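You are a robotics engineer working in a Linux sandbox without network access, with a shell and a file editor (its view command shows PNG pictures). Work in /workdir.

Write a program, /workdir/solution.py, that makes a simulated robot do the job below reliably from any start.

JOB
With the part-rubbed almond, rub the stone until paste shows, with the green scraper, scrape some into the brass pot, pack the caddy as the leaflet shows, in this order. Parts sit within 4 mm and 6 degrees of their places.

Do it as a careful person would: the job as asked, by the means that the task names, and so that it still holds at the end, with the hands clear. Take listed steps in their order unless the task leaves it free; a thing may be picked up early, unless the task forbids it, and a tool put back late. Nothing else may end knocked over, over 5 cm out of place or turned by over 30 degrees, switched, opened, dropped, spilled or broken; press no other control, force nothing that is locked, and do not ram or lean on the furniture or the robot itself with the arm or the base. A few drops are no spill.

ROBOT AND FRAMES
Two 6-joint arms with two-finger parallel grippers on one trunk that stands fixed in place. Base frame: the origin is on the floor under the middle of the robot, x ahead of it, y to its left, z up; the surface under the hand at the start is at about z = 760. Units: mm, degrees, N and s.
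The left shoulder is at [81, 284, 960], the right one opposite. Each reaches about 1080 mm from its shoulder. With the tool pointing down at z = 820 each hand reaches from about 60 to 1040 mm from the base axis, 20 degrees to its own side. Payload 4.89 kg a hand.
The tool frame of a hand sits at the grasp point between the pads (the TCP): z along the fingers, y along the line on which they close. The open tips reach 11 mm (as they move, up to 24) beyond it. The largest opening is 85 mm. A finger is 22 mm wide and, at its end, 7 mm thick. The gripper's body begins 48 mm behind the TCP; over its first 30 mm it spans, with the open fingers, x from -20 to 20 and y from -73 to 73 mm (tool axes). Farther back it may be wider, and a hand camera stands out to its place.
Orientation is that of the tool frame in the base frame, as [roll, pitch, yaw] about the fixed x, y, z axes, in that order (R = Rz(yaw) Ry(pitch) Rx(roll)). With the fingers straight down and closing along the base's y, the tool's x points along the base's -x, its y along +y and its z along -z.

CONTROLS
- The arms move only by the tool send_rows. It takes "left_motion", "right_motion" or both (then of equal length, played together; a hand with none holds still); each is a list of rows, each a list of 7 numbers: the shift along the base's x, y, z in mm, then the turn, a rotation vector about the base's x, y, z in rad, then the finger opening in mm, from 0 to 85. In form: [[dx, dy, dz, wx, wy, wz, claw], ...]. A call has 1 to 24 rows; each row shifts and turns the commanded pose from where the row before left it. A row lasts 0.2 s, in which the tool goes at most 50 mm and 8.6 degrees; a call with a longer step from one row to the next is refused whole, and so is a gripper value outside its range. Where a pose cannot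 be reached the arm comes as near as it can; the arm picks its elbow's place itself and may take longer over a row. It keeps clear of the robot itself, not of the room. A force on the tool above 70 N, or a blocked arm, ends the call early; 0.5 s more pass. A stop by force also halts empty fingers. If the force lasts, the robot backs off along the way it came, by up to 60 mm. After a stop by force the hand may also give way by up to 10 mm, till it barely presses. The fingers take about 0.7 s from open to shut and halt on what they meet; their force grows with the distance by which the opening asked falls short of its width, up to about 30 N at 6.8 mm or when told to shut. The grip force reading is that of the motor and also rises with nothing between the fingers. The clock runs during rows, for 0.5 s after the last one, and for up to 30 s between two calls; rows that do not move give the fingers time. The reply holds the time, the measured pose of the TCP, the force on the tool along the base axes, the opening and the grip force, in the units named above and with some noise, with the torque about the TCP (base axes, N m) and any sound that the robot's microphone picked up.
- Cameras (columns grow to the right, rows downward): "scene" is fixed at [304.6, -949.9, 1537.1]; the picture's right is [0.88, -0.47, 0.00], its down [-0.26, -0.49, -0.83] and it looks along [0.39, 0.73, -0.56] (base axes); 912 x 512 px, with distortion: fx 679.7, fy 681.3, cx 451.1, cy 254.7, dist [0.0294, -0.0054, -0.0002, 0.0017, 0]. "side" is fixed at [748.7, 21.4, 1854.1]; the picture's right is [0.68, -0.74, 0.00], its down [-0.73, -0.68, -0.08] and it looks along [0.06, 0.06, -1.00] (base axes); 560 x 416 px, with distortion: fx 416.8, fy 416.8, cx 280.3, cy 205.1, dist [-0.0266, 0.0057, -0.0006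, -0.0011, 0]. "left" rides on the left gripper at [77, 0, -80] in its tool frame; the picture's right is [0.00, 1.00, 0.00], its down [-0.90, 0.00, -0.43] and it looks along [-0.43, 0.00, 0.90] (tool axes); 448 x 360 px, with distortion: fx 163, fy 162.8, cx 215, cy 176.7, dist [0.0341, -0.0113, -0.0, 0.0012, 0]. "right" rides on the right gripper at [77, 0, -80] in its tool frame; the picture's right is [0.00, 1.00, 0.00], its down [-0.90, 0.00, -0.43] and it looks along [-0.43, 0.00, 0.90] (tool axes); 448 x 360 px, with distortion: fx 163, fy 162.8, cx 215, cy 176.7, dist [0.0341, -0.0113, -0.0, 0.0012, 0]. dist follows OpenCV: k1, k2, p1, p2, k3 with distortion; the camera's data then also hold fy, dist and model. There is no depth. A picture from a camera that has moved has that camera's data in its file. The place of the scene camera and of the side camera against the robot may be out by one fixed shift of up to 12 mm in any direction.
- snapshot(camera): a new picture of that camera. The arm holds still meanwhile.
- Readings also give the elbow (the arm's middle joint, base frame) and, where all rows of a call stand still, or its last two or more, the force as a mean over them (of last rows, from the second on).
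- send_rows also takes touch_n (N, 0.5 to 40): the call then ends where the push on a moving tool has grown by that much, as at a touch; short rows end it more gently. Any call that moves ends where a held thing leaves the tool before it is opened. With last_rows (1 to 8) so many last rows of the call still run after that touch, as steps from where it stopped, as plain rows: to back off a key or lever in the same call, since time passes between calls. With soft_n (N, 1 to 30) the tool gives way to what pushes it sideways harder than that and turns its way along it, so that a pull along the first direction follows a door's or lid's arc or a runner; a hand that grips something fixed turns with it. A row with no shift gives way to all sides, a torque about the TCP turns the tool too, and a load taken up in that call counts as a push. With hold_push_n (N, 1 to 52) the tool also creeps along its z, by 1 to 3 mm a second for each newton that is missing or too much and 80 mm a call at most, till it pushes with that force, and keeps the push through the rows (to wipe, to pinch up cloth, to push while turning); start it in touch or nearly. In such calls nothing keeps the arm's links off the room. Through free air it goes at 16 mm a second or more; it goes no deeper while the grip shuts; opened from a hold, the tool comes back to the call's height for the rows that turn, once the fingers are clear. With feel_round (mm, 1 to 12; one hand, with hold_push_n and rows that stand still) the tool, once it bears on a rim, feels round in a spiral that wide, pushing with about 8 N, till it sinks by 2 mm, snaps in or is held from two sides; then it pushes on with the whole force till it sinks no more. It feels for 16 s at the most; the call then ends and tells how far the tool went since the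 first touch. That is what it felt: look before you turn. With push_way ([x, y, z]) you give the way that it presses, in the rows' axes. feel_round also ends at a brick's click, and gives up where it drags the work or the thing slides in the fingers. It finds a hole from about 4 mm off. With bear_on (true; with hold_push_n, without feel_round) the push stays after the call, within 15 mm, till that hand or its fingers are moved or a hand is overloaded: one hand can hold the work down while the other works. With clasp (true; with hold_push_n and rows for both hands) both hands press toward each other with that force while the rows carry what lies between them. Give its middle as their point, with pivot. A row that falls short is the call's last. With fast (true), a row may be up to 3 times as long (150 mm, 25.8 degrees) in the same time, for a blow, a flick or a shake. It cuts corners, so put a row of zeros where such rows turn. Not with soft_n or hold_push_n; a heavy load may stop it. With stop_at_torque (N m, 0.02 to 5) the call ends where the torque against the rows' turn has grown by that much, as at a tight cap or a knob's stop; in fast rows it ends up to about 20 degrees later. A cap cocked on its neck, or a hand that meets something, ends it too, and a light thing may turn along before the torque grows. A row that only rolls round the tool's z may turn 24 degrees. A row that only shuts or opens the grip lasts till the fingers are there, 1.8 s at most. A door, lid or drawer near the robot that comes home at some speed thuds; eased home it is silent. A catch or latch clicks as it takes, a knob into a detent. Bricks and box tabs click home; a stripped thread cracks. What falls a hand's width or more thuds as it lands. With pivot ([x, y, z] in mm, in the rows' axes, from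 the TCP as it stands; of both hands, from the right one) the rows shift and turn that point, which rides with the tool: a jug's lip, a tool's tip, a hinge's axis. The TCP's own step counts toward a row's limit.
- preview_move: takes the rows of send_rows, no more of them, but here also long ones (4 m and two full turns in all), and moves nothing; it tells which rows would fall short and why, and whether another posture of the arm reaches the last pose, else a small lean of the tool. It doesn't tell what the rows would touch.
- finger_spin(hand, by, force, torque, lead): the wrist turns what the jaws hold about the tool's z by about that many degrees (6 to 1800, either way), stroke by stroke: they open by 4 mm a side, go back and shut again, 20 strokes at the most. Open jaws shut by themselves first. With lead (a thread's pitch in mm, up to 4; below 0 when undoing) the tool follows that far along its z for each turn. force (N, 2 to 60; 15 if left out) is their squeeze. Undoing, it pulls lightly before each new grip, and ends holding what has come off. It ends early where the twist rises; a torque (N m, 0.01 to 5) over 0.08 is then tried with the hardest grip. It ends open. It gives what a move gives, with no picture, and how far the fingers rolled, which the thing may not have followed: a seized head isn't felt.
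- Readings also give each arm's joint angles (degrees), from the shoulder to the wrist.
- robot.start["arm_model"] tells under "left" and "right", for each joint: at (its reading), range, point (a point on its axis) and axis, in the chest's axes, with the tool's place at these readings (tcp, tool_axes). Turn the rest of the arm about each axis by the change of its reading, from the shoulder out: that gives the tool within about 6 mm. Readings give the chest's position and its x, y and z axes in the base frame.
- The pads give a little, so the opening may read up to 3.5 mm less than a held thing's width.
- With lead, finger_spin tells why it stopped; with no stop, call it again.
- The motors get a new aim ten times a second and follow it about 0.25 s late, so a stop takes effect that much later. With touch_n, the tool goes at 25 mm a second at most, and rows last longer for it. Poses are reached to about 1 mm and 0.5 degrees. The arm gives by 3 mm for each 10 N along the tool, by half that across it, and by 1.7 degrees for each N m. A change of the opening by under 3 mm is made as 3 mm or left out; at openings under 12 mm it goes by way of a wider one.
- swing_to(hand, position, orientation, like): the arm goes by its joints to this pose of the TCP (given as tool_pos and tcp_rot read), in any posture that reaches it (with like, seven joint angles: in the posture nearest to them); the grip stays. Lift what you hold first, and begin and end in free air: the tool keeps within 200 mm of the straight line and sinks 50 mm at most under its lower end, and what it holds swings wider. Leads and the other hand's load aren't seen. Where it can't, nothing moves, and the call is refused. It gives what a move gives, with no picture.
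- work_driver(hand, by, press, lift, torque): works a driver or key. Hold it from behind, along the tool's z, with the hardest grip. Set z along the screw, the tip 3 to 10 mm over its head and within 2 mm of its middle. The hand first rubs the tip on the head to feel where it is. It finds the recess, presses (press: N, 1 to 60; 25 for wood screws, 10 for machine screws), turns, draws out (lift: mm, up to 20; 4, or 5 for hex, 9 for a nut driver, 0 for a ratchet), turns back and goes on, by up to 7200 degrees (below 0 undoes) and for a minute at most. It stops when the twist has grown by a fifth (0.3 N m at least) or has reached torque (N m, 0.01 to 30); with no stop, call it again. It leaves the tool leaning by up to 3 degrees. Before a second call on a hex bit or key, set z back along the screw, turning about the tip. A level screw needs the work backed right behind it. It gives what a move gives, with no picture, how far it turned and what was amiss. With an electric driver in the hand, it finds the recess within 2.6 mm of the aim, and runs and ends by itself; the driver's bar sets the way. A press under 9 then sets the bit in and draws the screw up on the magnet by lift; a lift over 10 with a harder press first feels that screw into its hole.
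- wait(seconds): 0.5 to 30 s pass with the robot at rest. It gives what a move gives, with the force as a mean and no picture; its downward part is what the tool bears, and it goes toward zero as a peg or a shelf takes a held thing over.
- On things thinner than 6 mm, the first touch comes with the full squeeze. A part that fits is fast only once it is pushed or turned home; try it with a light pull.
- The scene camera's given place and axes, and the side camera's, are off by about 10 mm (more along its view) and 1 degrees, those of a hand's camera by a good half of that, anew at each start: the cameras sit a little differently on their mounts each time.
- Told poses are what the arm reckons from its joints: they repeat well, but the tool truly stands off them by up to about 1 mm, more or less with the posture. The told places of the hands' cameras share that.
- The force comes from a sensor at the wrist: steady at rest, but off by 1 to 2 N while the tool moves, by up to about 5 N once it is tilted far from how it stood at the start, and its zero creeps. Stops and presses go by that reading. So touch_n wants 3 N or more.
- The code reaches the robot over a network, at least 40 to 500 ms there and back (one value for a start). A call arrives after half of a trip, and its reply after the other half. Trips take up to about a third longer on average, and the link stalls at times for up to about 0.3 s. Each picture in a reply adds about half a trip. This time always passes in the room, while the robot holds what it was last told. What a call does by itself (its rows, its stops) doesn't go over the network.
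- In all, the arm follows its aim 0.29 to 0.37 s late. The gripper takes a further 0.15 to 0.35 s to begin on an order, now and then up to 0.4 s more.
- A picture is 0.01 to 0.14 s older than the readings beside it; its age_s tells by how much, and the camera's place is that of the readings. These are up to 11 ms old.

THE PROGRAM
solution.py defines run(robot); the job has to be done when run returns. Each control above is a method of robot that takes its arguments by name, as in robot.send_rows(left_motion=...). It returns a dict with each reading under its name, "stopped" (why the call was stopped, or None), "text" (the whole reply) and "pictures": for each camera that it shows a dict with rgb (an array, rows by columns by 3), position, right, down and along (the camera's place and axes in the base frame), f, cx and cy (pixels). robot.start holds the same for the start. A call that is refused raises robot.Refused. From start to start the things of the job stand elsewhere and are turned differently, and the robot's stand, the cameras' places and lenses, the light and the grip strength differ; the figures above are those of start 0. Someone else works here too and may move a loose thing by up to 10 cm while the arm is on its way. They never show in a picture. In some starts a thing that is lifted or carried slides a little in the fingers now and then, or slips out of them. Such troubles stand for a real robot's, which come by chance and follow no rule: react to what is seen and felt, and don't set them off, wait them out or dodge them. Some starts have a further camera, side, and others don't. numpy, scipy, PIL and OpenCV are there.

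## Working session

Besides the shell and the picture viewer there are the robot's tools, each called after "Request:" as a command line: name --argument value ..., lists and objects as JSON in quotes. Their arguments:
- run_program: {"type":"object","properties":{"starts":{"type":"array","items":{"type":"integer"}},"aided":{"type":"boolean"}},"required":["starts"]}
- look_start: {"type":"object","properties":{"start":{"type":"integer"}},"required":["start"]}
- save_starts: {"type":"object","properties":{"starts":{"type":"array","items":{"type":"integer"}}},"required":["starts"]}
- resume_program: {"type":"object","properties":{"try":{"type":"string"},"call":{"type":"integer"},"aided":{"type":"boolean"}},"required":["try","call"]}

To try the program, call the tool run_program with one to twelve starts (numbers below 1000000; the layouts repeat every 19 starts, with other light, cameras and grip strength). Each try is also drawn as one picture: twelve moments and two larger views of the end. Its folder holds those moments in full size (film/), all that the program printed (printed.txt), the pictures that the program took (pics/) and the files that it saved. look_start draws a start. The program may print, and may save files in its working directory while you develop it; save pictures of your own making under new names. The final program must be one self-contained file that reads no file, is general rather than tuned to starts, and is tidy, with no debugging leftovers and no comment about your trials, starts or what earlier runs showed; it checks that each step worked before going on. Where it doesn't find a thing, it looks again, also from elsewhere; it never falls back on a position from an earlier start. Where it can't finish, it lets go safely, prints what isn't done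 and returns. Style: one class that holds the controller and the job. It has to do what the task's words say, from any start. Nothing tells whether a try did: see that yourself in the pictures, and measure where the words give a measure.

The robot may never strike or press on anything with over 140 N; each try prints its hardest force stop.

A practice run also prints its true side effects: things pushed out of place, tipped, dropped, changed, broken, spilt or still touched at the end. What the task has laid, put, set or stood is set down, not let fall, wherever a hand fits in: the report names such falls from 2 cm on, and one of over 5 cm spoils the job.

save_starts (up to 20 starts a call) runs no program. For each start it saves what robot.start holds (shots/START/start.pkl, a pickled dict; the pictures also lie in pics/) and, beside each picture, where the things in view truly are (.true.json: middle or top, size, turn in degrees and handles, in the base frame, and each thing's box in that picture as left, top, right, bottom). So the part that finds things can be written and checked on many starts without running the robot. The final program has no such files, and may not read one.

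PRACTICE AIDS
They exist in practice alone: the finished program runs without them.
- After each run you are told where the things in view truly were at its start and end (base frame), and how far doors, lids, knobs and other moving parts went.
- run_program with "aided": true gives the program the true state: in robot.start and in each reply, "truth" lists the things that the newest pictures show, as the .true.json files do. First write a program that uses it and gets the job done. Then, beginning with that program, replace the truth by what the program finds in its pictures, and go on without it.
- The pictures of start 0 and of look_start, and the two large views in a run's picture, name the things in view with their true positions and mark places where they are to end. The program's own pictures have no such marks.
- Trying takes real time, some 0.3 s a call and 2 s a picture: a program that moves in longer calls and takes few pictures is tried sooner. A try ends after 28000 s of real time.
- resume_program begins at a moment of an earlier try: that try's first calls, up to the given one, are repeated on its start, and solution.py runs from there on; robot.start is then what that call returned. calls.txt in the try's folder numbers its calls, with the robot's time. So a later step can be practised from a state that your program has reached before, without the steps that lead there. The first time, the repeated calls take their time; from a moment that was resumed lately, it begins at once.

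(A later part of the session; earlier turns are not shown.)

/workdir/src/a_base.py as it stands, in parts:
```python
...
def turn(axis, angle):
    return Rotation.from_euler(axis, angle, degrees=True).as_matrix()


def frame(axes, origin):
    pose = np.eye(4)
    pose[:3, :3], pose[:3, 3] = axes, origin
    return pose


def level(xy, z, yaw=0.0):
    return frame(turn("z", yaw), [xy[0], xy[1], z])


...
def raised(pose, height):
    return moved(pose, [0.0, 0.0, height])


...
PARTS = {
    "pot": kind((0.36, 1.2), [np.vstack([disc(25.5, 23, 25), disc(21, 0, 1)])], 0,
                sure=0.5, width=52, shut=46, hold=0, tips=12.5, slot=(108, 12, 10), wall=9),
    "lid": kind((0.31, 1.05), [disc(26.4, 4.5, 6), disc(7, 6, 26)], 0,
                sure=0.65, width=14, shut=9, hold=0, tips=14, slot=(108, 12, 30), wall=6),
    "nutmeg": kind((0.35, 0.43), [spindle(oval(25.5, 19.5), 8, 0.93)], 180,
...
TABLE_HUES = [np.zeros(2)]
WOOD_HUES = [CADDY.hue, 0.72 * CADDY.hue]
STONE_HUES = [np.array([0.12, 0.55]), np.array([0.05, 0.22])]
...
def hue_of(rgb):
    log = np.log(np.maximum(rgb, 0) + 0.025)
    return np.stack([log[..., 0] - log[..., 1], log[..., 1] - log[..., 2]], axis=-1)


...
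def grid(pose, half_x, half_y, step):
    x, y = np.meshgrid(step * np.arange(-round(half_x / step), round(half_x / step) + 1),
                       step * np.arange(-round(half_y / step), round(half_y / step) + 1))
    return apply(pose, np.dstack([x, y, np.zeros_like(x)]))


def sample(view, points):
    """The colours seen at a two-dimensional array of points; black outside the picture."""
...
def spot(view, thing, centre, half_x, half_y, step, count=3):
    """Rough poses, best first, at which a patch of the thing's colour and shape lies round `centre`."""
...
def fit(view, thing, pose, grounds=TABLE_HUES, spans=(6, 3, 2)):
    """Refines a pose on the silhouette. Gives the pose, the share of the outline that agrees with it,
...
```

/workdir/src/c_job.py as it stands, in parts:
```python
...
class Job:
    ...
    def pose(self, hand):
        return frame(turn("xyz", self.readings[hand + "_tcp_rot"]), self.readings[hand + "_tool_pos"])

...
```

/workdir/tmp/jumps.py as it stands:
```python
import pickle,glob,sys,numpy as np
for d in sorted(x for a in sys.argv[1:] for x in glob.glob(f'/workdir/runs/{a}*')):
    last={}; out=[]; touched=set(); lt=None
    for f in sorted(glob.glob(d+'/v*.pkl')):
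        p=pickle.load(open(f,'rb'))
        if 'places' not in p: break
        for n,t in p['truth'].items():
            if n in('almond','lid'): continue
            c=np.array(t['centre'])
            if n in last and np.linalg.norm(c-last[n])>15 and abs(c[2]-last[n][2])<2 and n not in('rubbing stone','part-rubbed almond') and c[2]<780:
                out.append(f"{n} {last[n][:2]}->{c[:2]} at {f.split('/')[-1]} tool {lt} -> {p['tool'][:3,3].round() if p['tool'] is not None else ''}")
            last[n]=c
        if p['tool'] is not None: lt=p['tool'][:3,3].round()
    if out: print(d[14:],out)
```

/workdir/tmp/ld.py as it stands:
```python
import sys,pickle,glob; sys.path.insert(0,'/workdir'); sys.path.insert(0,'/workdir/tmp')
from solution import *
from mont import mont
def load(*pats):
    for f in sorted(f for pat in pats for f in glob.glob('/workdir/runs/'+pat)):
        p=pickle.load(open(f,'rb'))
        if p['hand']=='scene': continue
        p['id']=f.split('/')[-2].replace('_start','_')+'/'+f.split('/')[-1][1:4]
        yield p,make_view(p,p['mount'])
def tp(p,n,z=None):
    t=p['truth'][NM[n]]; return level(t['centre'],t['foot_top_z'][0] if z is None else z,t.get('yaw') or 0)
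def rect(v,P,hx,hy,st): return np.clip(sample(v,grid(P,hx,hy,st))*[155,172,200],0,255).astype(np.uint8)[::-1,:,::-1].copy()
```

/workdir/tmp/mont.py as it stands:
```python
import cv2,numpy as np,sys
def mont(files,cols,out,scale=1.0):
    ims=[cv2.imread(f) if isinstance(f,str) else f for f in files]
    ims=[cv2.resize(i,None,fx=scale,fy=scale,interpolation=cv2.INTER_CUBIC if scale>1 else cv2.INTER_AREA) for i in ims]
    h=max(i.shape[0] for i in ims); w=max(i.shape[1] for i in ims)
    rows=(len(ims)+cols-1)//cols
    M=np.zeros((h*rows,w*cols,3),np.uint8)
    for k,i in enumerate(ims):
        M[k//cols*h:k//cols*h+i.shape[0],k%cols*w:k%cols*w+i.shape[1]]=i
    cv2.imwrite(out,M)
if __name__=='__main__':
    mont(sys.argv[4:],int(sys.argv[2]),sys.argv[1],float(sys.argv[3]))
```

Request:
run_program --starts '[39,58,51,52,53,55,43]' --aided true

```text
start 39: the program ran to its end; ended at 438 s after 186 calls; force stops 0; side effects: none; picture: runs/047_start39/film.png
truly, at the start (base frame, mm): part-rubbed almond middle [973.0, 1.0, 779.0], turned 157.0 degrees; rubbing stone middle [974.0, 16.0, 769.0], turned -81.0 degrees; green scraper middle [736.0, 148.0, 767.0], turned -174.0 degrees; brass pot middle [899.0, -197.0, 773.0], turned -91.0 degrees; teak caddy middle [758.0, -52.0, 769.0], turned -90.0 degrees; face-pack spatula middle [769.0, -372.0, 764.0], turned 163.0 degrees; sandalwood stick middle [716.0, 233.0, 768.0], turned -10.0 degrees; turmeric root middle [742.0, 297.0, 767.0], turned 19.0 degrees; nutmeg middle [722.0, 349.0, 769.0], turned 7.0 degrees; pot lid middle [848.0, -283.0, 773.0], turned -81.0 degrees; almond middle [856.0, 332.0, 764.0], turned 36.0 degrees; almond middle [867.0, 185.0, 764.0], turned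 -44.0 degrees; almond middle [895.0, 253.0, 768.0], turned 111.0 degrees; wide steel bowl middle [910.0, 251.0, 776.0], turned -84.0 degrees; almond middle [911.0, 267.0, 768.0], turned 86.0 degrees; almond middle [912.0, 237.0, 768.0], turned -64.0 degrees
truly, at the end (base frame, mm): part-rubbed almond middle [982.0, 38.0, 779.0], turned 159.0 degrees; rubbing stone middle [970.0, 16.0, 769.0], turned -83.0 degrees; green scraper middle [736.0, 148.0, 767.0], turned -173.0 degrees; brass pot middle [899.0, -197.0, 773.0], turned -91.0 degrees; teak caddy middle [721.0, -52.0, 769.0], turned -88.0 degrees; face-pack spatula middle [769.0, -372.0, 764.0], turned 163.0 degrees; sandalwood stick middle [716.0, 233.0, 768.0], turned -10.0 degrees; turmeric root middle [742.0, 297.0, 767.0], turned 19.0 degrees; nutmeg middle [722.0, 349.0, 769.0], turned 7.0 degrees; pot lid middle [848.0, -283.0, 773.0], turned -81.0 degrees

start 58: the program ran to its end; ended at 515 s after 211 calls; force stops 0; side effects: none; picture: runs/047_start58/film.png
truly, at the start (base frame, mm): part-rubbed almond middle [973.0, 1.0, 779.0], turned 157.0 degrees; rubbing stone middle [974.0, 16.0, 769.0], turned -81.0 degrees; green scraper middle [736.0, 148.0, 767.0], turned -174.0 degrees; brass pot middle [899.0, -197.0, 773.0], turned -91.0 degrees; teak caddy middle [758.0, -52.0, 769.0], turned -90.0 degrees; face-pack spatula middle [769.0, -372.0, 764.0], turned 163.0 degrees; sandalwood stick middle [716.0, 233.0, 768.0], turned -10.0 degrees; turmeric root middle [742.0, 297.0, 767.0], turned 19.0 degrees; nutmeg middle [722.0, 349.0, 769.0], turned 7.0 degrees; pot lid middle [848.0, -283.0, 773.0], turned -81.0 degrees
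truly, at the end (base frame, mm): part-rubbed almond middle [986.0, 37.0, 779.0], turned 161.0 degrees; rubbing stone middle [970.0, 18.0, 769.0], turned -85.0 degrees; green scraper middle [737.0, 148.0, 767.0], turned -173.0 degrees; brass pot middle [899.0, -197.0, 773.0], turned -91.0 degrees; teak caddy middle [720.0, -51.0, 769.0], turned -93.0 degrees; face-pack spatula middle [769.0, -372.0, 764.0], turned 163.0 degrees; sandalwood stick middle [716.0, 233.0, 768.0], turned -10.0 degrees; turmeric root middle [742.0, 297.0, 767.0], turned 19.0 degrees; nutmeg middle [722.0, 349.0, 769.0], turned 7.0 degrees; pot lid middle [848.0, -283.0, 773.0], turned -81.0 degrees
trouble 95 the fingertips stand on top of the almond

start 51: the program ran to its end; ended at 408 s after 264 calls; force stops 0; side effects: none; picture: runs/047_start51/film.png
truly, at the start (base frame, mm): part-rubbed almond middle [886.0, -120.0, 779.0], turned 136.0 degrees; rubbing stone middle [892.0, -106.0, 769.0], turned -102.0 degrees; green scraper middle [664.0, 46.0, 767.0], turned 155.0 degrees; brass pot middle [835.0, -297.0, 773.0], turned -98.0 degrees; teak caddy middle [643.0, -166.0, 769.0], turned -113.0 degrees; face-pack spatula middle [704.0, -491.0, 764.0], turned 0.0 degrees; sandalwood stick middle [676.0, 114.0, 768.0], turned 177.0 degrees; turmeric root middle [706.0, 183.0, 767.0], turned 5.0 degrees; nutmeg middle [699.0, 224.0, 769.0], turned -16.0 degrees; pot lid middle [699.0, -404.0, 773.0], turned -99.0 degrees; almond middle [790.0, 202.0, 764.0], turned 30.0 degrees; almond middle [785.0, 55.0, 764.0], turned -50.0 degrees; almond middle [820.0, 120.0, 768.0], turned 105.0 degrees; wide steel bowl middle [835.0, 116.0, 776.0], turned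 -90.0 degrees; almond middle [835.0, 102.0, 768.0], turned -70.0 degrees; almond middle [838.0, 132.0, 768.0], turned 80.0 degrees
truly, at the end (base frame, mm): part-rubbed almond middle [886.0, -120.0, 779.0], turned 136.0 degrees; rubbing stone middle [892.0, -106.0, 769.0], turned -102.0 degrees; green scraper middle [676.0, -94.0, 777.0], turned -113.0 degrees; brass pot middle [612.0, -270.0, 783.0], turned -102.0 degrees; teak caddy middle [643.0, -166.0, 769.0], turned -113.0 degrees; face-pack spatula middle [710.0, -113.0, 774.0], turned -113.0 degrees; sandalwood stick middle [648.0, -64.0, 779.0], turned -112.0 degrees; turmeric root middle [607.0, -156.0, 776.0], turned 67.0 degrees; nutmeg middle [654.0, -213.0, 779.0], turned 78.0 degrees; pot lid middle [612.0, -270.0, 803.0], turned -99.0 degrees; right table drawer middle [669.0, -474.0, 645.0], slid to 0.0 (shut 0.0, open 300.0)
truly, parts that move: right table drawer slides from 0 (shut) to 300 (open) mm: 0 at the start, 0 to 0 on the way, 0 at the end

start 52: the program ran to its end; ended at 714 s after 427 calls; force stops 0; side effects: none; picture: runs/047_start52/film.png
truly, at the start (base frame, mm): part-rubbed almond middle [924.0, -33.0, 779.0], turned 116.0 degrees; rubbing stone middle [934.0, -22.0, 769.0], turned -122.0 degrees; green scraper middle [645.0, 119.0, 767.0], turned 168.0 degrees; brass pot middle [808.0, -229.0, 773.0], turned -96.0 degrees; teak caddy middle [675.0, -73.0, 769.0], turned -89.0 degrees; face-pack spatula middle [703.0, -404.0, 764.0], turned 4.0 degrees; sandalwood stick middle [652.0, 184.0, 768.0], turned 178.0 degrees; turmeric root middle [688.0, 270.0, 767.0], turned 11.0 degrees; nutmeg middle [720.0, 310.0, 769.0], turned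 12.0 degrees; pot lid middle [703.0, -315.0, 773.0], turned -95.0 degrees; almond middle [811.0, 292.0, 764.0], turned 32.0 degrees; almond middle [843.0, 210.0, 768.0], turned 107.0 degrees; almond middle [861.0, 223.0, 768.0], turned 82.0 degrees; wide steel bowl middle [858.0, 207.0, 776.0], turned -88.0 degrees; almond middle [810.0, 145.0, 764.0], turned -48.0 degrees; almond middle [859.0, 193.0, 768.0], turned -68.0 degrees
truly, at the end (base frame, mm): part-rubbed almond middle [924.0, -33.0, 779.0], turned 116.0 degrees; rubbing stone middle [934.0, -22.0, 769.0], turned -122.0 degrees; green scraper middle [645.0, 129.0, 767.0], turned 171.0 degrees; brass pot middle [688.0, -181.0, 783.0], turned -99.0 degrees; teak caddy middle [675.0, -73.0, 769.0], turned -89.0 degrees; face-pack spatula middle [693.0, -178.0, 820.0], turned -58.0 degrees; sandalwood stick middle [638.0, 23.0, 779.0], turned 91.0 degrees; turmeric root middle [633.0, 98.0, 766.0], turned 5.0 degrees; nutmeg middle [702.0, -113.0, 779.0], turned -89.0 degrees; pot lid middle [689.0, -181.0, 803.0], turned -100.0 degrees
truly, parts that move: kitchen scale tare button slides from 0 (shut) to 2 (open) mm: -0 at the start, -0 to -0 on the way, -0 at the end; right table drawer slides from 0 (shut) to 300 (open) mm: 0 at the start, 0 to 0 on the way, 0 at the end; left table drawer slides from 0 (shut) to 300 (open) mm: 0 at the start, 0 to 0 on the way, 0 at the end
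turmeric 191 the fingers cannot get at the turmeric [631.0, 104.0, 766.0] 120
turmeric 250 the fingers cannot get at the turmeric [631.0, 104.0, 766.0] 120
scraper 304 the fingers cannot get at the scraper [645.0, 129.0, 767.0] 0
scraper 311 the fingers cannot get at the scraper [645.0, 129.0, 767.0] 0
spatula 378 the spatula is not to be seen [693.0, -178.0, 820.0] 0
spatula 426 the spatula is not to be seen [693.0, -178.0, 820.0] 0

start 53: the program ran to its end; ended at 908 s after 472 calls; force stops 0; side effects: none; picture: runs/047_start53/film.png
truly, at the start (base frame, mm): part-rubbed almond middle [853.0, -51.0, 779.0], turned 141.0 degrees; rubbing stone middle [857.0, -37.0, 769.0], turned -97.0 degrees; green scraper middle [602.0, 102.0, 767.0], turned -179.0 degrees; brass pot middle [791.0, -256.0, 773.0], turned -93.0 degrees; teak caddy middle [673.0, -91.0, 769.0], turned -92.0 degrees; face-pack spatula middle [603.0, -411.0, 764.0], turned -61.0 degrees; sandalwood stick middle [693.0, 171.0, 768.0], turned 13.0 degrees; turmeric root middle [692.0, 232.0, 767.0], turned -21.0 degrees; nutmeg middle [677.0, 284.0, 769.0], turned -14.0 degrees; pot lid middle [631.0, -293.0, 773.0], turned -86.0 degrees; almond middle [787.0, 278.0, 764.0], turned 27.0 degrees; almond middle [774.0, 131.0, 764.0], turned -53.0 degrees; almond middle [812.0, 194.0, 768.0], turned 102.0 degrees; wide steel bowl middle [827.0, 189.0, 776.0], turned -93.0 degrees; almond middle [827.0, 175.0, 768.0], turned -73.0 degrees; almond middle [831.0, 205.0, 768.0], turned 77.0 degrees
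truly, at the end (base frame, mm): part-rubbed almond middle [853.0, -51.0, 779.0], turned 141.0 degrees; rubbing stone middle [857.0, -37.0, 769.0], turned -97.0 degrees; green scraper middle [679.0, -14.0, 777.0], turned -92.0 degrees; brass pot middle [681.0, -200.0, 783.0], turned -95.0 degrees; teak caddy middle [674.0, -91.0, 769.0], turned -92.0 degrees; face-pack spatula middle [718.0, -19.0, 774.0], turned -92.0 degrees; sandalwood stick middle [640.0, 5.0, 778.0], turned -92.0 degrees; turmeric root middle [634.0, -93.0, 776.0], turned -93.0 degrees; nutmeg middle [666.0, 145.0, 769.0], turned -177.0 degrees; pot lid middle [681.0, -200.0, 803.0], turned -67.0 degrees; sponge middle [801.0, -715.0, 776.0]; lid middle [848.0, -557.0, 800.0], turned -93.0 degrees; right table drawer middle [633.0, -392.0, 645.0], slid to 0.0 (shut 0.0, open 300.0); little glass jar middle [848.0, -557.0, 781.0], turned -93.0 degrees; teaspoon middle [807.0, -470.0, 767.0], turned -7.0 degrees
truly, parts that move: left table drawer slides from 0 (shut) to 300 (open) mm: 0 at the start, 0 to 0 on the way, 0 at the end; right table drawer slides from 0 (shut) to 300 (open) mm: 0 at the start, 0 to 0 on the way, 0 at the end
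nutmeg 186 the fingers cannot get at the nutmeg [666.0, 145.0, 769.0] 116
nutmeg 242 the fingers cannot get at the nutmeg [666.0, 145.0, 769.0] 116
turmeric 271 the turmeric slipped out of the fingers [672.0, -126.0, 776.0] 114

start 55: the program ran to its end; ended at 925 s after 536 calls; force stops 0; side effects: none; picture: runs/047_start55/film.png
truly, at the start (base frame, mm): part-rubbed almond middle [789.0, -202.0, 779.0], turned 149.0 degrees; rubbing stone middle [791.0, -188.0, 769.0], turned -89.0 degrees; green scraper middle [529.0, -42.0, 767.0], turned 14.0 degrees; brass pot middle [690.0, -403.0, 773.0], turned -92.0 degrees; teak caddy middle [582.0, -246.0, 769.0], turned -97.0 degrees; face-pack spatula middle [504.0, -569.0, 764.0], turned -110.0 degrees; sandalwood stick middle [592.0, 52.0, 768.0], turned 8.0 degrees; turmeric root middle [601.0, 101.0, 767.0], turned -5.0 degrees; nutmeg middle [579.0, 169.0, 769.0], turned -4.0 degrees; pot lid middle [584.0, -474.0, 773.0], turned -89.0 degrees; small steel bowl middle [720.0, -497.0, 775.0], turned -94.0 degrees; almond middle [713.0, 121.0, 764.0], turned 26.0 degrees; almond middle [699.0, -26.0, 764.0], turned -54.0 degrees; almond middle [737.0, 36.0, 768.0], turned 101.0 degrees; wide steel bowl middle [753.0, 32.0, 776.0], turned -94.0 degrees; teaspoon middle [722.0, -628.0, 767.0], turned -8.0 degrees
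truly, at the end (base frame, mm): part-rubbed almond middle [727.0, -227.0, 779.0], turned 114.0 degrees; rubbing stone middle [766.0, -235.0, 769.0], turned -133.0 degrees; green scraper middle [594.0, -168.0, 777.0], turned -98.0 degrees; brass pot middle [580.0, -354.0, 783.0], turned -93.0 degrees; teak caddy middle [582.0, -245.0, 769.0], turned -97.0 degrees; face-pack spatula middle [694.0, -198.0, 764.0], turned -103.0 degrees; sandalwood stick middle [559.0, -145.0, 778.0], turned -98.0 degrees; turmeric root middle [546.0, -245.0, 777.0], turned -98.0 degrees; nutmeg middle [935.0, 737.0, 9.0], turned -6.0 degrees; pot lid middle [581.0, -354.0, 803.0], turned -85.0 degrees; small steel bowl middle [720.0, -497.0, 775.0], turned -94.0 degrees; teaspoon middle [722.0, -628.0, 767.0], turned -8.0 degrees; lid middle [761.0, -715.0, 800.0], turned -94.0 degrees; little glass jar middle [761.0, -715.0, 781.0], turned -94.0 degrees; sponge middle [711.0, -872.0, 776.0]
truly, parts that move: kitchen scale tare button slides from 0 (shut) to 2 (open) mm: -0 at the start, -0 to -0 on the way, -0 at the end
nutmeg 196 the nutmeg is not to be seen [935.0, 737.0, 9.0] 114
nutmeg 345 the nutmeg is not to be seen [935.0, 737.0, 9.0] 114
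spatula 488 the spatula slipped out of the fingers [694.0, -198.0, 764.0] 0
spatula 534 the fingers cannot get at the spatula [694.0, -198.0, 764.0] 0

start 43: the program ran to its end; ended at 860 s after 493 calls; force stops 0; side effects: nutmeg on the floor; picture: runs/047_start43/film.png
truly, at the start (base frame, mm): part-rubbed almond middle [900.0, -175.0, 779.0], turned 122.0 degrees; rubbing stone middle [908.0, -164.0, 769.0], turned -116.0 degrees; green scraper middle [720.0, 11.0, 767.0], turned 1.0 degrees; brass pot middle [804.0, -362.0, 773.0], turned -68.0 degrees; teak caddy middle [628.0, -182.0, 769.0], turned 105.0 degrees; face-pack spatula middle [598.0, -519.0, 764.0], turned 154.0 degrees; sandalwood stick middle [699.0, 73.0, 768.0], turned -21.0 degrees; turmeric root middle [741.0, 134.0, 767.0], turned 7.0 degrees; nutmeg middle [696.0, 188.0, 769.0], turned -30.0 degrees; pot lid middle [688.0, -416.0, 773.0], turned -111.0 degrees; almond middle [813.0, 14.0, 764.0], turned -56.0 degrees; almond middle [833.0, 160.0, 764.0], turned 24.0 degrees; almond middle [855.0, 75.0, 768.0], turned 99.0 degrees; wide steel bowl middle [870.0, 70.0, 776.0], turned -96.0 degrees; almond middle [868.0, 56.0, 768.0], turned -76.0 degrees; almond middle [874.0, 86.0, 768.0], turned 74.0 degrees
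truly, at the end (base frame, mm): part-rubbed almond middle [900.0, -175.0, 779.0], turned 122.0 degrees; rubbing stone middle [908.0, -164.0, 769.0], turned -116.0 degrees; green scraper middle [631.0, -210.0, 791.0], turned 104.0 degrees; brass pot middle [661.0, -274.0, 790.0], turned -57.0 degrees; teak caddy middle [627.0, -182.0, 769.0], turned 105.0 degrees; face-pack spatula middle [607.0, -263.0, 774.0], turned 106.0 degrees; sandalwood stick middle [693.0, -261.0, 782.0], turned 116.0 degrees; turmeric root middle [658.0, -168.0, 776.0], turned 106.0 degrees; nutmeg middle [483.0, -58.0, 8.0], turned -168.0 degrees; pot lid middle [681.0, -316.0, 789.0], turned -114.0 degrees; right table drawer middle [644.0, -500.0, 645.0], slid to 0.0 (shut 0.0, open 300.0); teaspoon middle [814.0, -588.0, 767.0], turned -10.0 degrees; small steel bowl middle [817.0, -457.0, 775.0], turned -96.0 degrees; lid middle [851.0, -677.0, 800.0], turned -96.0 degrees; little glass jar middle [851.0, -677.0, 781.0], turned -96.0 degrees
truly, parts that move: right table drawer slides from 0 (shut) to 300 (open) mm: 0 at the start, 0 to 0 on the way, 0 at the end; kitchen scale tare button slides from 0 (shut) to 2 (open) mm: -0 at the start, -0 to -0 on the way, -0 at the end; left table drawer slides from 0 (shut) to 300 (open) mm: 0 at the start, 0 to 0 on the way, 0 at the end
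pot 47 the pot slipped out of the fingers [679.0, -112.0, 782.0] 24
pot 85 the pot is not to be seen [679.0, -112.0, 782.0] 24
lid 107 the lid slipped out of the fingers [657.0, -162.0, 788.0] 12
lid 117 the lid slipped out of the fingers [675.0, -306.0, 789.0] 0
nutmeg 195 the nutmeg is not to be seen [483.0, -58.0, 8.0] 156
nutmeg 248 the nutmeg is not to be seen [483.0, -58.0, 8.0] 156
sandalwood 341 the fingers cannot get at the sandalwood [727.0, -113.0, 769.0] 100
sandalwood 407 the sandalwood does not sit in its place [691.0, -261.0, 786.0] 99
```

```bash
cd /workdir && f(){ grep -v '^     ' runs/047_start$1/log.txt | sed -n "/$2/,/$3/p" | sed 's/ *$//; s/^ *//; s/stopped in row.*//' | cut -c1-75 | head -$4 | tr '\n' ';'; echo; echo; }; f 58 'rub ' 'fill_pot' 40; f 52 "pack ..turm" "pack ..sand" 40; f 52 "pack ..scra" "pack ..spat" 24; f 53 "pack ..nut" "pack ..turm" 24; f 55 "pack ..nut" "pack ..turm" 30; f 55 "pack ..spat" XXX 40; f 43 "pack ..pot" "pack ..nut" 50; f 43 "pack ..sand" "pack ..scr" 50; f 51 "pack ..nut" "pack ..turm" 24
```

```text
[21 t44] rub [];found 24 stone off [ 4.7 -0.6] yaw -81.0 foot -12.2 tilt 0 almond off [1.4 ;[26 t58] make_room [];found 29 caddy off [-1.1 -0.3] yaw 0.2 foot 0.0 tilt 0;found 39 caddy off [-1.9  0.2] yaw -0.3 foot 0.0 tilt 0;found 42 stone off [ 4.6 -0.4] yaw -81.0 foot -12.2 tilt 0 almond off [1.2 ;[44 t100] slide_stone [];found 50 stone off [ 2.3 -1.6] yaw -82.0 foot -12.2 tilt 0 almond off [1.  ;plan left 0 339 9 [884.7  67.6];plan left 0 339 9 [884.7  67.6];plan left 0 339 9 [884.7  67.6];[50 t127] steady ['left'];almond off [0.5 0.8] yaw -3.7 foot -0.2 tilt 0 [887.8  52.6] left 12;almond off [0.9 0.7] yaw -1.0 foot -0.2 tilt 0 [891.1  58.3] left 12;almond off [0.6 0.8] yaw -0.0 foot -0.2 tilt 0 [894.8  56.5] left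 7;FAIL 95 the fingertips stand on top of the almond;!! 96 [] ;[102 t251] rub [];found 104 stone off [ 2.3 -1.4] yaw -84.0 foot -12.2 tilt 0 almond off [0.4;plan left 0 341 6 [887.7  66.4];[106 t258] steady ['left'];almond off [0.6 0.7] yaw -0.3 foot -0.2 tilt 0 [894.8  56.4] left 2;almond off [-0.2  1.3] yaw 0.8 foot -0.2 tilt 0 [906.2  85.3] left 2;[130 t307] fill_pot [];

[117 t188] pack ['turmeric'];[117 t188] pick ['turmeric'];found 121 turmeric off [-0.2 -0.7] yaw 0.7 foot 0.0 tilt 0;still True ['turmeric'] None 1.00 0.4;take True;FAIL 130 the turmeric slipped out of the fingers;[131 t208] pack ['turmeric'];[131 t208] pick ['turmeric'];found 136 turmeric off [-0.6 -0.3] yaw -0.3 foot -4.0 tilt 120;still True ['turmeric'] None 0.97 0.8;take False;[140 t225] retrieve ['turmeric'];take False;take False;take False;take False;take False;take False;FAIL 191 the fingers cannot get at the turmeric;[193 t301] pack ['turmeric'];[193 t301] pick ['turmeric'];found 195 turmeric off [-0.4 -0.3] yaw -0.2 foot -4.0 tilt 120;still True ['turmeric'] None 0.99 0.8;take False;[198 t310] retrieve ['turmeric'];take False;take False;take False;take False;take False;take False;FAIL 250 the fingers cannot get at the turmeric;[252 t387] pack ['sandalwood'];

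[288 t439] pack ['scraper'];[288 t439] pick ['scraper'];found 292 scraper off [-0.6  0.1] yaw -0.3 foot 0.0 tilt 0;still True ['scraper'] None 0.92 0.6;take False;[295 t448] retrieve ['scraper'];FAIL 295 the fingers cannot get at the scraper;[297 t453] pack ['scraper'];[297 t453] pick ['scraper'];found 299 scraper off [-0.6  0.4] yaw -0.3 foot 0.0 tilt 0;still True ['scraper'] None 0.92 0.4;take False;[304 t462] retrieve ['scraper'];FAIL 304 the fingers cannot get at the scraper;[306 t467] pack ['scraper'];[306 t467] pick ['scraper'];found 308 scraper off [-0.7  0.3] yaw -0.2 foot 0.0 tilt 0;still True ['scraper'] None 0.92 0.7;take False;[311 t475] retrieve ['scraper'];FAIL 311 the fingers cannot get at the scraper;[313 t480] pack ['spatula'];

[92 t163] pack ['nutmeg'];[92 t163] pick ['nutmeg'];found 97 nutmeg off [-0.   0.6] yaw -1.2 foot 0.0 tilt 0;still True ['nutmeg'] None 1.00 0.5;take True;FAIL 105 the nutmeg slipped out of the fingers;[106 t197] pack ['nutmeg'];[106 t197] pick ['nutmeg'];found 130 nutmeg off [0.4 1.3] yaw 178.0 foot -17.0 tilt 116;[130 t260] retrieve ['nutmeg'];take False;take False;take False;take False;take False;take False;FAIL 186 the fingers cannot get at the nutmeg;[188 t366] pack ['nutmeg'];[188 t366] pick ['nutmeg'];found 190 nutmeg off [2.1 0.1] yaw -170.7 foot -17.0 tilt 116;[190 t371] retrieve ['nutmeg'];take False;take False;take False;

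[84 t129] pack ['nutmeg'];[84 t129] pick ['nutmeg'];found 88 nutmeg off [-0.3 -0.2] yaw -0.3 foot 0.0 tilt 0;still True ['nutmeg'] None 1.00 0.3;take True;FAIL 97 the nutmeg slipped out of the fingers;[98 t155] pack ['nutmeg'];[98 t155] pick ['nutmeg'];found 108 nutmeg off [388.2 642.5] yaw -12.5 foot -775.0 tilt 114;[108 t174] retrieve ['nutmeg'];take False;take True;[122 t201] set_down ['left'];in hand nutmeg off [316.1 588.3] yaw -2.3 foot -790.4 tilt 114;high -0.1;FAIL 196 the nutmeg is not to be seen;[197 t342] pack ['nutmeg'];[197 t342] pick ['nutmeg'];found 263 nutmeg off [338.4 579.7] yaw -4.1 foot -781.0 tilt 114;[263 t467] retrieve ['nutmeg'];take False;take True;[276 t493] set_down ['left'];in hand nutmeg off [321.8 587.9] yaw -2.5 foot -789.5 tilt 114;high 0.1;FAIL 345 the nutmeg is not to be seen;[346 t629] pack ['turmeric'];

[445 t784] pack ['spatula'];[445 t784] pick ['spatula'];found 447 spatula off [ 0.  -0.1] yaw 0.4 foot 0.0 tilt 0;still True ['spatula'] None 0.94 0.4;take True;FAIL 456 the spatula slipped out of the fingers;[457 t807] pack ['spatula'];sits False;found 461 caddy off [-1.6  0.3] yaw 0.5 foot 0.0 tilt 0;sits False;check False;[463 t816] pick ['spatula'];found 467 spatula off [ 0.8 -0.2] yaw -0.4 foot 0.0 tilt 0;still True ['spatula'] None 0.73 0.4;take False;[472 t828] retrieve ['spatula'];take False;take False;take True;[487 t848] set_down ['right'];!! 488 [] ;FAIL 488 the spatula slipped out of the fingers;[490 t854] pack ['spatula'];[490 t854] pick ['spatula'];found 492 spatula off [0.1 0.1] yaw -0.3 foot 0.0 tilt 0;still True ['spatula'] None 0.57 0.4;take False;[497 t862] retrieve ['spatula'];!! 503 [] ;!! 505 [] ;take False;take False;take False;take False;!! 526 [] ;take False;take False;FAIL 534 the fingers cannot get at the spatula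;

[23 t44] pack ['pot'];[23 t44] pick ['pot'];found 29 pot off [-0.3  1.5] yaw -68.0 foot 0.0 tilt 0;still True ['pot'] None 0.75 0.6;take True;FAIL 36 the pot slipped out of the fingers;[37 t65] pack ['pot'];[37 t65] pick ['pot'];found 39 pot off [0.2 0.7] yaw -69.0 foot 0.0 tilt 0;still True ['pot'] None 0.74 0.5;take True;!! 47 [] ;FAIL 47 the pot slipped out of the fingers;[48 t84] pack ['pot'];[48 t84] pick ['pot'];FAIL 85 the pot is not to be seen;[86 t144] pack ['lid'];[86 t144] pick ['lid'];found 88 lid off [0.  0.4] yaw -111.0 foot 0.0 tilt 0;still True ['lid'] None 0.87 0.8;take True;!! 94 [] ;FAIL 94 the lid slipped out of the fingers;[96 t158] pack ['lid'];[96 t158] pick ['lid'];found 98 lid off [-0.   0.2] yaw -112.0 foot 0.0 tilt 0;still True ['lid'] None 0.88 1.1;take True;FAIL 107 the lid slipped out of the fingers;[108 t179] pack ['lid'];[108 t179] pick ['lid'];found 110 lid off [ 0.3 -1.3] yaw -119.0 foot -8.0 tilt 12;[110 t182] retrieve ['lid'];take True;[115 t190] set_down ['right'];!! 117 [] ;FAIL 117 the lid slipped out of the fingers;[118 t196] pack ['nutmeg'];

[280 t528] pack ['sandalwood'];[280 t528] pick ['sandalwood'];found 282 sandalwood off [-0.5  0.1] yaw -0.6 foot 0.0 tilt 0;still True ['sandalwood'] None 0.93 1.0;take True;FAIL 289 the sandalwood slipped out of the fingers;[291 t548] pack ['sandalwood'];[291 t548] pick ['sandalwood'];found 293 sandalwood off [-0.  -0.5] yaw 0.3 foot -2.0 tilt 81;still True ['sandalwood'] None 1.00 1.8;take False;[297 t562] retrieve ['sandalwood'];take False;take False;take False;take False;take False;take False;FAIL 341 the fingers cannot get at the sandalwood;[343 t632] pack ['sandalwood'];[343 t632] pick ['sandalwood'];found 345 sandalwood off [ 0.8 -0.4] yaw -0.1 foot -2.0 tilt 100;still True ['sandalwood']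 None 0.89 0.7;take False;[349 t641] retrieve ['sandalwood'];take True;[355 t660] set_down ['right'];in hand sandalwood off [-0.2 -2.9] yaw -0.6 foot -11.2 tilt 99;high 10.0;in hand sandalwood off [ 0.8 -3. ] yaw -0.6 foot -12.0 tilt 98;high 9.8;found 367 sandalwood off [0.4 0.2] yaw -0.2 foot -2.0 tilt 100;still True ['sandalwood'] None 0.81 0.7;take True;376 caddy off [-2.2 -0.4] yaw -0.2 foot 0.0 tilt 0;still True caddy sandalwood 0.41 2.1;in hand sandalwood off [ 0.4 -2.9] yaw -0.5 foot -0.7 tilt 91;high 15.9;in hand sandalwood off [ 0.4 -2.9] yaw -0.1 foot -0.5 tilt 91;high 15.4;in hand sandalwood off [ 0.5 -3.2] yaw -0.1 foot -1.2 tilt 90;high 16.1;in hand sandalwood off [-0.  -3.5] yaw -1.0 foot -0.8 tilt 90;high 15.9;in hand sandalwood off [-0.1 -3. ] yaw -0.2 foot -0.6 tilt 90;high 15.7;in hand sandalwood off [ 0.3 -3.2] yaw -0.2 foot -0.5 tilt 90;high 15.4;sits False;found 405 caddy off [0.1 0.2] yaw -0.3 foot 0.0 tilt 0;

[85 t126] pack ['nutmeg'];[85 t126] pick ['nutmeg'];found 88 nutmeg off [-0.1  0.1] yaw -1.6 foot 0.0 tilt 0;still True ['nutmeg'] None 1.00 0.4;take True;FAIL 96 the nutmeg slipped out of the fingers;[97 t150] pack ['nutmeg'];[97 t150] pick ['nutmeg'];found 101 nutmeg off [-0.1  0.1] yaw -178.7 foot 0.0 tilt 0;still True ['nutmeg'] None 1.00 0.2;take True;110 caddy off [ 0.3 -0.1] yaw -0.3 foot 0.0 tilt 0;still True caddy nutmeg 0.42 3.4;in hand nutmeg off [-0.4 -0.1] yaw -178.5 foot 0.1 tilt 0;high 1.1;sits True;check True;PACKED nutmeg off [-1.   0.5] yaw -178.0 foot 0.0 tilt 0;[118 t181] pack ['turmeric'];
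```

```bash
cd /workdir && awk '/^     (7[4-9]|8[0-9]|9[0-6]) /' runs/047_start58/log.txt | cut -c1-80; awk '/^     (21[0-7]) /' runs/045_start25/log.txt | cut -c1-80; grep -c '!!.*left the tool' runs/047_start{43,51,52,53,55}/log.txt; grep '!!' runs/047_start43/log.txt | cut -c1-50; cd tmp; python3 - <<'E'
from ld import *
ims=[]
for pat in ('52/v13[7-9]*','52/v29[34]*','53/v130*','55/v108*','55/v4[67][90]*pick*','55/v49[45]*pick*','43/v050*','43/v29[56]*pick*','43/v40[23]*check*'):
  for p,v in list(load('047_start'+pat))[:1]:
    im=p['rgb'][:,:,::-1].copy(); cv2.putText(im,p['id'],(2,12),0,0.45,(0,0,255)); ims.append(im)
while len(ims)%3: ims.append(0*ims[0])
cv2.imwrite('o.png',np.vstack([np.hstack(ims[i:i+3]) for i in range(0,len(ims),3)]))
E
```

```text
     75 [891.6, 57.9, 814.4] [0.4, 0.6, 0.6] 16.4 0.1 
     76 [891.5, 58.3, 813.4] [-0.2, 0.5, 0.8] 16.4 0.1 
     77 [891.4, 58.4, 803.8] [-0.2, 0.6, 1.1] 16.4 0.0 
     78 [891.2, 58.5, 804.0] [-0.3, 0.4, 1.7] 9.0 0.0 
     79 [891.4, 58.4, 801.8] [-0.3, 1.1, 4.1] 9.8 1.7 
     80 [891.2, 58.5, 801.5] [-0.6, 0.4, 4.1] 9.8 1.8 
     81 [888.7, 56.6, 801.1] [-1.1, -1.7, 4.0] 10.5 2.8 
     82 [889.4, 57.6, 800.6] [-1.2, -1.8, 4.6] 10.5 3.2 
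     83 [889.5, 58.8, 800.8] [-0.8, -1.7, 5.0] 10.5 3.4 
     84 [889.8, 58.4, 800.7] [-1.1, -0.4, 3.8] 10.5 3.4 
     85 [889.4, 57.7, 800.4] [-1.2, -2.3, 5.7] 10.9 4.4 
     86 [889.6, 58.5, 800.5] [-1.0, -1.3, 4.8] 10.9 4.0 
     87 [889.7, 58.5, 800.3] [-0.2, 0.7, 0.9] 16.8 0.1 
     88 [889.0, 59.6, 810.0] [-0.4, 0.2, -0.3] 16.8 0.0 
     91 [895.4, 56.4, 814.2] [0.2, 0.0, 0.8] 16.8 0.1 
     92 [894.9, 56.6, 813.5] [-0.2, -0.3, 0.4] 16.8 0.1 
     93 [894.9, 56.7, 803.9] [0.0, 0.8, 0.9] 16.8 0.1 
     94 [894.7, 56.6, 804.2] [-0.2, 0.5, 0.9] 9.4 0.0 
     95 [894.1, 56.7, 805.0] [-1.9, 1.5, 7.8] 0.0 15.7 touch
     213 [882.7, -261.6, 813.7] [0.4, 0.3, 0.3] 16.5 0.1 
     214 [882.9, -261.7, 805.4] [0.1, 0.2, 0.4] 16.5 0.1 
     215 [882.5, -261.7, 805.1] [0.3, 0.3, 0.4] 9.2 0.1 
     216 [882.6, -261.5, 806.2] [1.3, 0.5, 1.8] 4.9 0.0 touch
runs/047_start43/log.txt:3
runs/047_start51/log.txt:0
runs/047_start52/log.txt:0
runs/047_start53/log.txt:0
runs/047_start55/log.txt:4
  !! 47 [] stopped in row 6 (right hand): the held
  !! 94 [] stopped in row 3 (right hand): the held
  !! 117 [] stopped in row 8 (right hand): the hel
```

View /workdir/tmp/o.png

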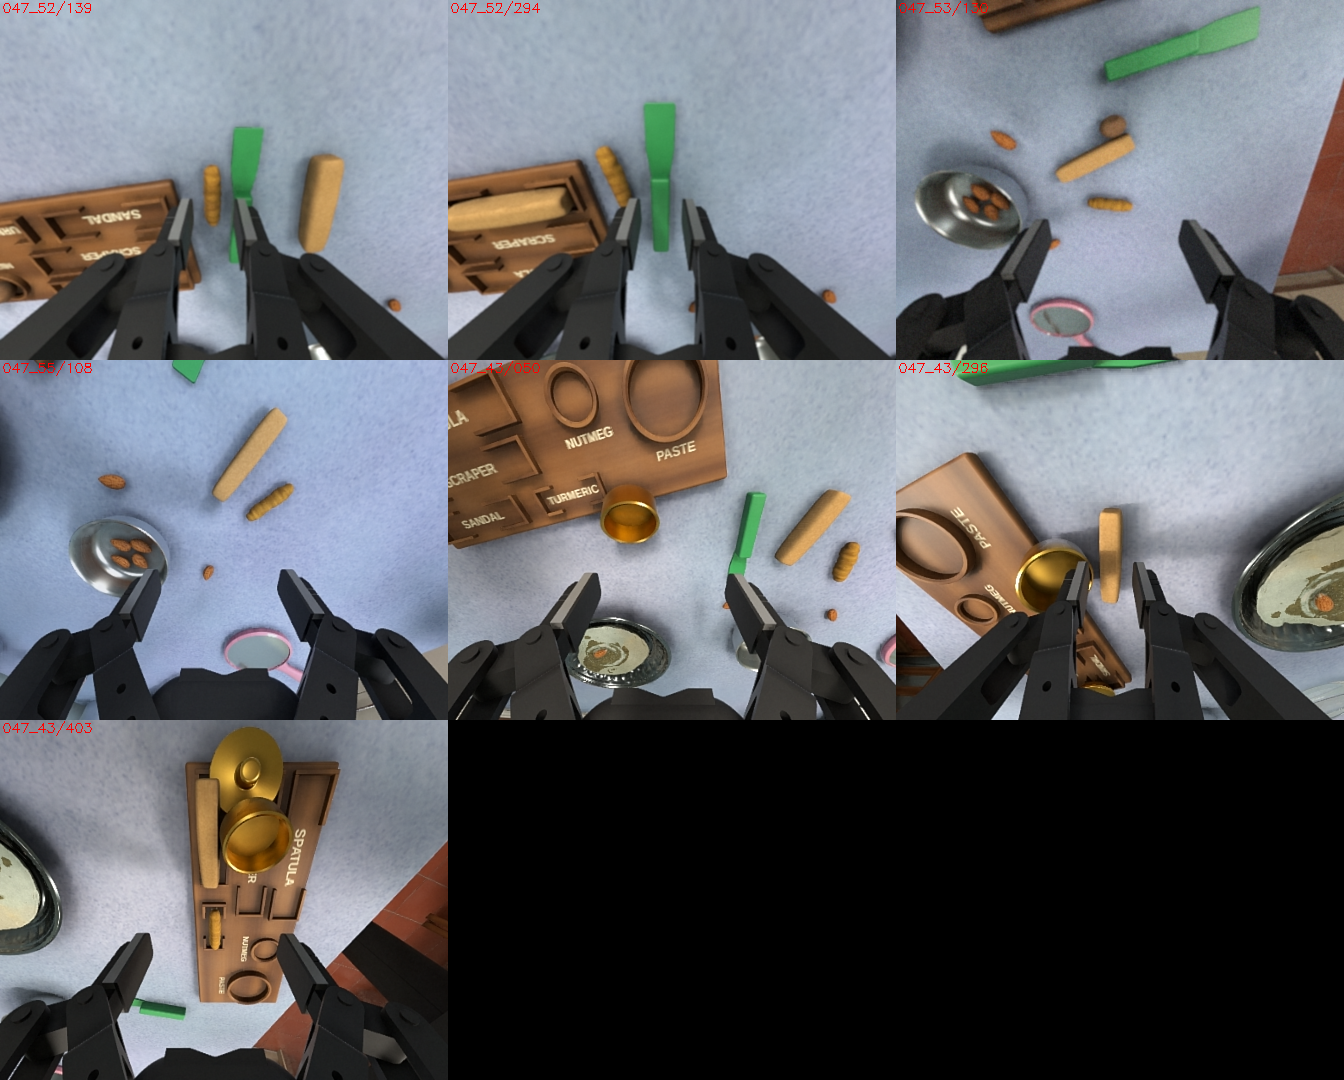

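```bash
cd /workdir/tmp; python3 jumps.py 047_start55 | tr "'" '\n' | grep -E 'plate|sandal'; python3 - <<'E'
from ld import *
import collections
last=None
for p,v in load('047_start55/v*'):
    t=p['truth']['rubbing stone']; k=(t['centre'],t['yaw'],p['truth'].get('fluted steel plate',{}).get('centre'),p['truth'].get('fluted steel plate',{}).get('yaw'))
    if k!=last: print(p['id'],k,p['tool'][:3,3]); last=k
R=collections.defaultdict(list)
for p,v in load('04[467]_*/v*_locate.pkl'):
    for n in ('nutmeg','sandalwood','turmeric'):
        P=tp(p,n)
        if P[2,3]==760 and np.linalg.norm(P[:2,3]-v.pose[:2,3])<70:
            c=sample(v,grid(P@level((30 if n=='sandalwood' else 0,0),12),5,4,1)).mean(axis=(0,1))
            if c.min()>0.05: R[n].append(np.r_[hue_of(c),c[0]])
np.set_printoptions(precision=2)
for n in R: print(n,len(R[n]),*np.percentile(R[n],[0,3,50,97,100],axis=0).T)
for p,v in load('047_start43/v050*'):
    part=PARTS['pot']; g=p['places']['pot']
    for r in spot(v,part,level(g[:2,3],770),116,116,2):
        print(r[:2,3],[(round(a,2),round(l,1)) for _,a,l in [fit(v,part,r@frame(turn(ax,an),(0,0,0)),TABLE_HUES+WOOD_HUES+STONE_HUES) for ax,an in (('x',0),('x',20),('x',-20),('y',20),('y',-20))]])
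for p,v in load('047_start53/v130*','047_start53/v190*','047_start55/v108*','047_start55/v263*'):
    part=PARTS['nutmeg']
    for r in spot(v,part,level(v.pose[:2,3],760),116,116,1):
        P,a,l=fit(v,part,r); c=sample(v,grid(raised(P,12),5,4,1)).mean(axis=(0,1)); print(p['id'],P[:2,3],round(a,2),round(l,1),hue_of(c),c[0].round(2))
E
```

```text
sandalwood stick [592.  52.]->[550. 170.] at v133_locate.pkl tool [664.  87. 854.] -> [638. 164. 855.]
047_55/003 ([791.0, -188.0, 769.0], -89.0, [791.0, -181.0, 771.0], -89.0) [ 643.3 -253.9  929.5]
047_55/471 ([788.0, -189.0, 783.0], -90.0, [787.0, -182.0, 785.0], -90.0) [ 696.1 -191.   798.7]
047_55/492 ([773.0, -191.0, 769.0], -93.0, [786.0, -183.0, 771.0], -93.0) [ 706.1 -140.6  855.2]
047_55/496 ([772.0, -191.0, 769.0], -94.0, [784.0, -183.0, 771.0], -93.0) [ 695.7 -189.9  800.2]
nutmeg 27 [0.33 0.33 0.34 0.36 0.36] [0.41 0.41 0.43 0.45 0.45] [0.69 0.71 0.87 0.99 1.  ]
turmeric 41 [0.36 0.37 0.38 0.4  0.41] [0.89 0.89 0.92 0.98 0.98] [0.96 0.97 1.17 1.22 1.23]
sandalwood 61 [0.27 0.29 0.31 0.33 0.33] [0.52 0.53 0.57 0.61 0.61] [1.09 1.13 1.3  1.46 1.51]
[ 684.05 -112.77] [(np.float64(0.61), np.float64(-0.2)), (np.float64(0.39), np.float64(0.4)), (np.float64(0.65), np.float64(-0.2)), (np.float64(0.61), np.float64(0.2)), (np.float64(0.65), np.float64(-1.0))]
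047_53/130 [666.12 145.  ] 0.76 -0.3 [0.36 0.43] 0.87
047_53/130 [726.05  46.4 ] 0.28 2.0 [0.41 0.47] 0.5
047_53/130 [694.62  47.3 ] 0.12 1.9 [0.16 0.12] 0.02
047_53/190 [665.67 144.76] 0.79 -0.3 [0.36 0.44] 0.95
047_53/190 [722.22  33.75] 0.0 0.0 [0.46 0.55] 0.93
047_53/190 [632.06  46.3 ] 0.27 2.3 [0.45 0.54] 0.66
047_55/108 [622.92  56.36] 0.65 0.3 [0.31 0.56] 1.31
047_55/108 [561.68  47.86] 0.61 0.3 [0.31 0.56] 1.35
047_55/263 [580.95 168.97] 0.65 0.1 [0.31 0.56] 1.3
047_55/263 [518.64 172.29] 0.6 0.0 [0.31 0.56] 1.35
```

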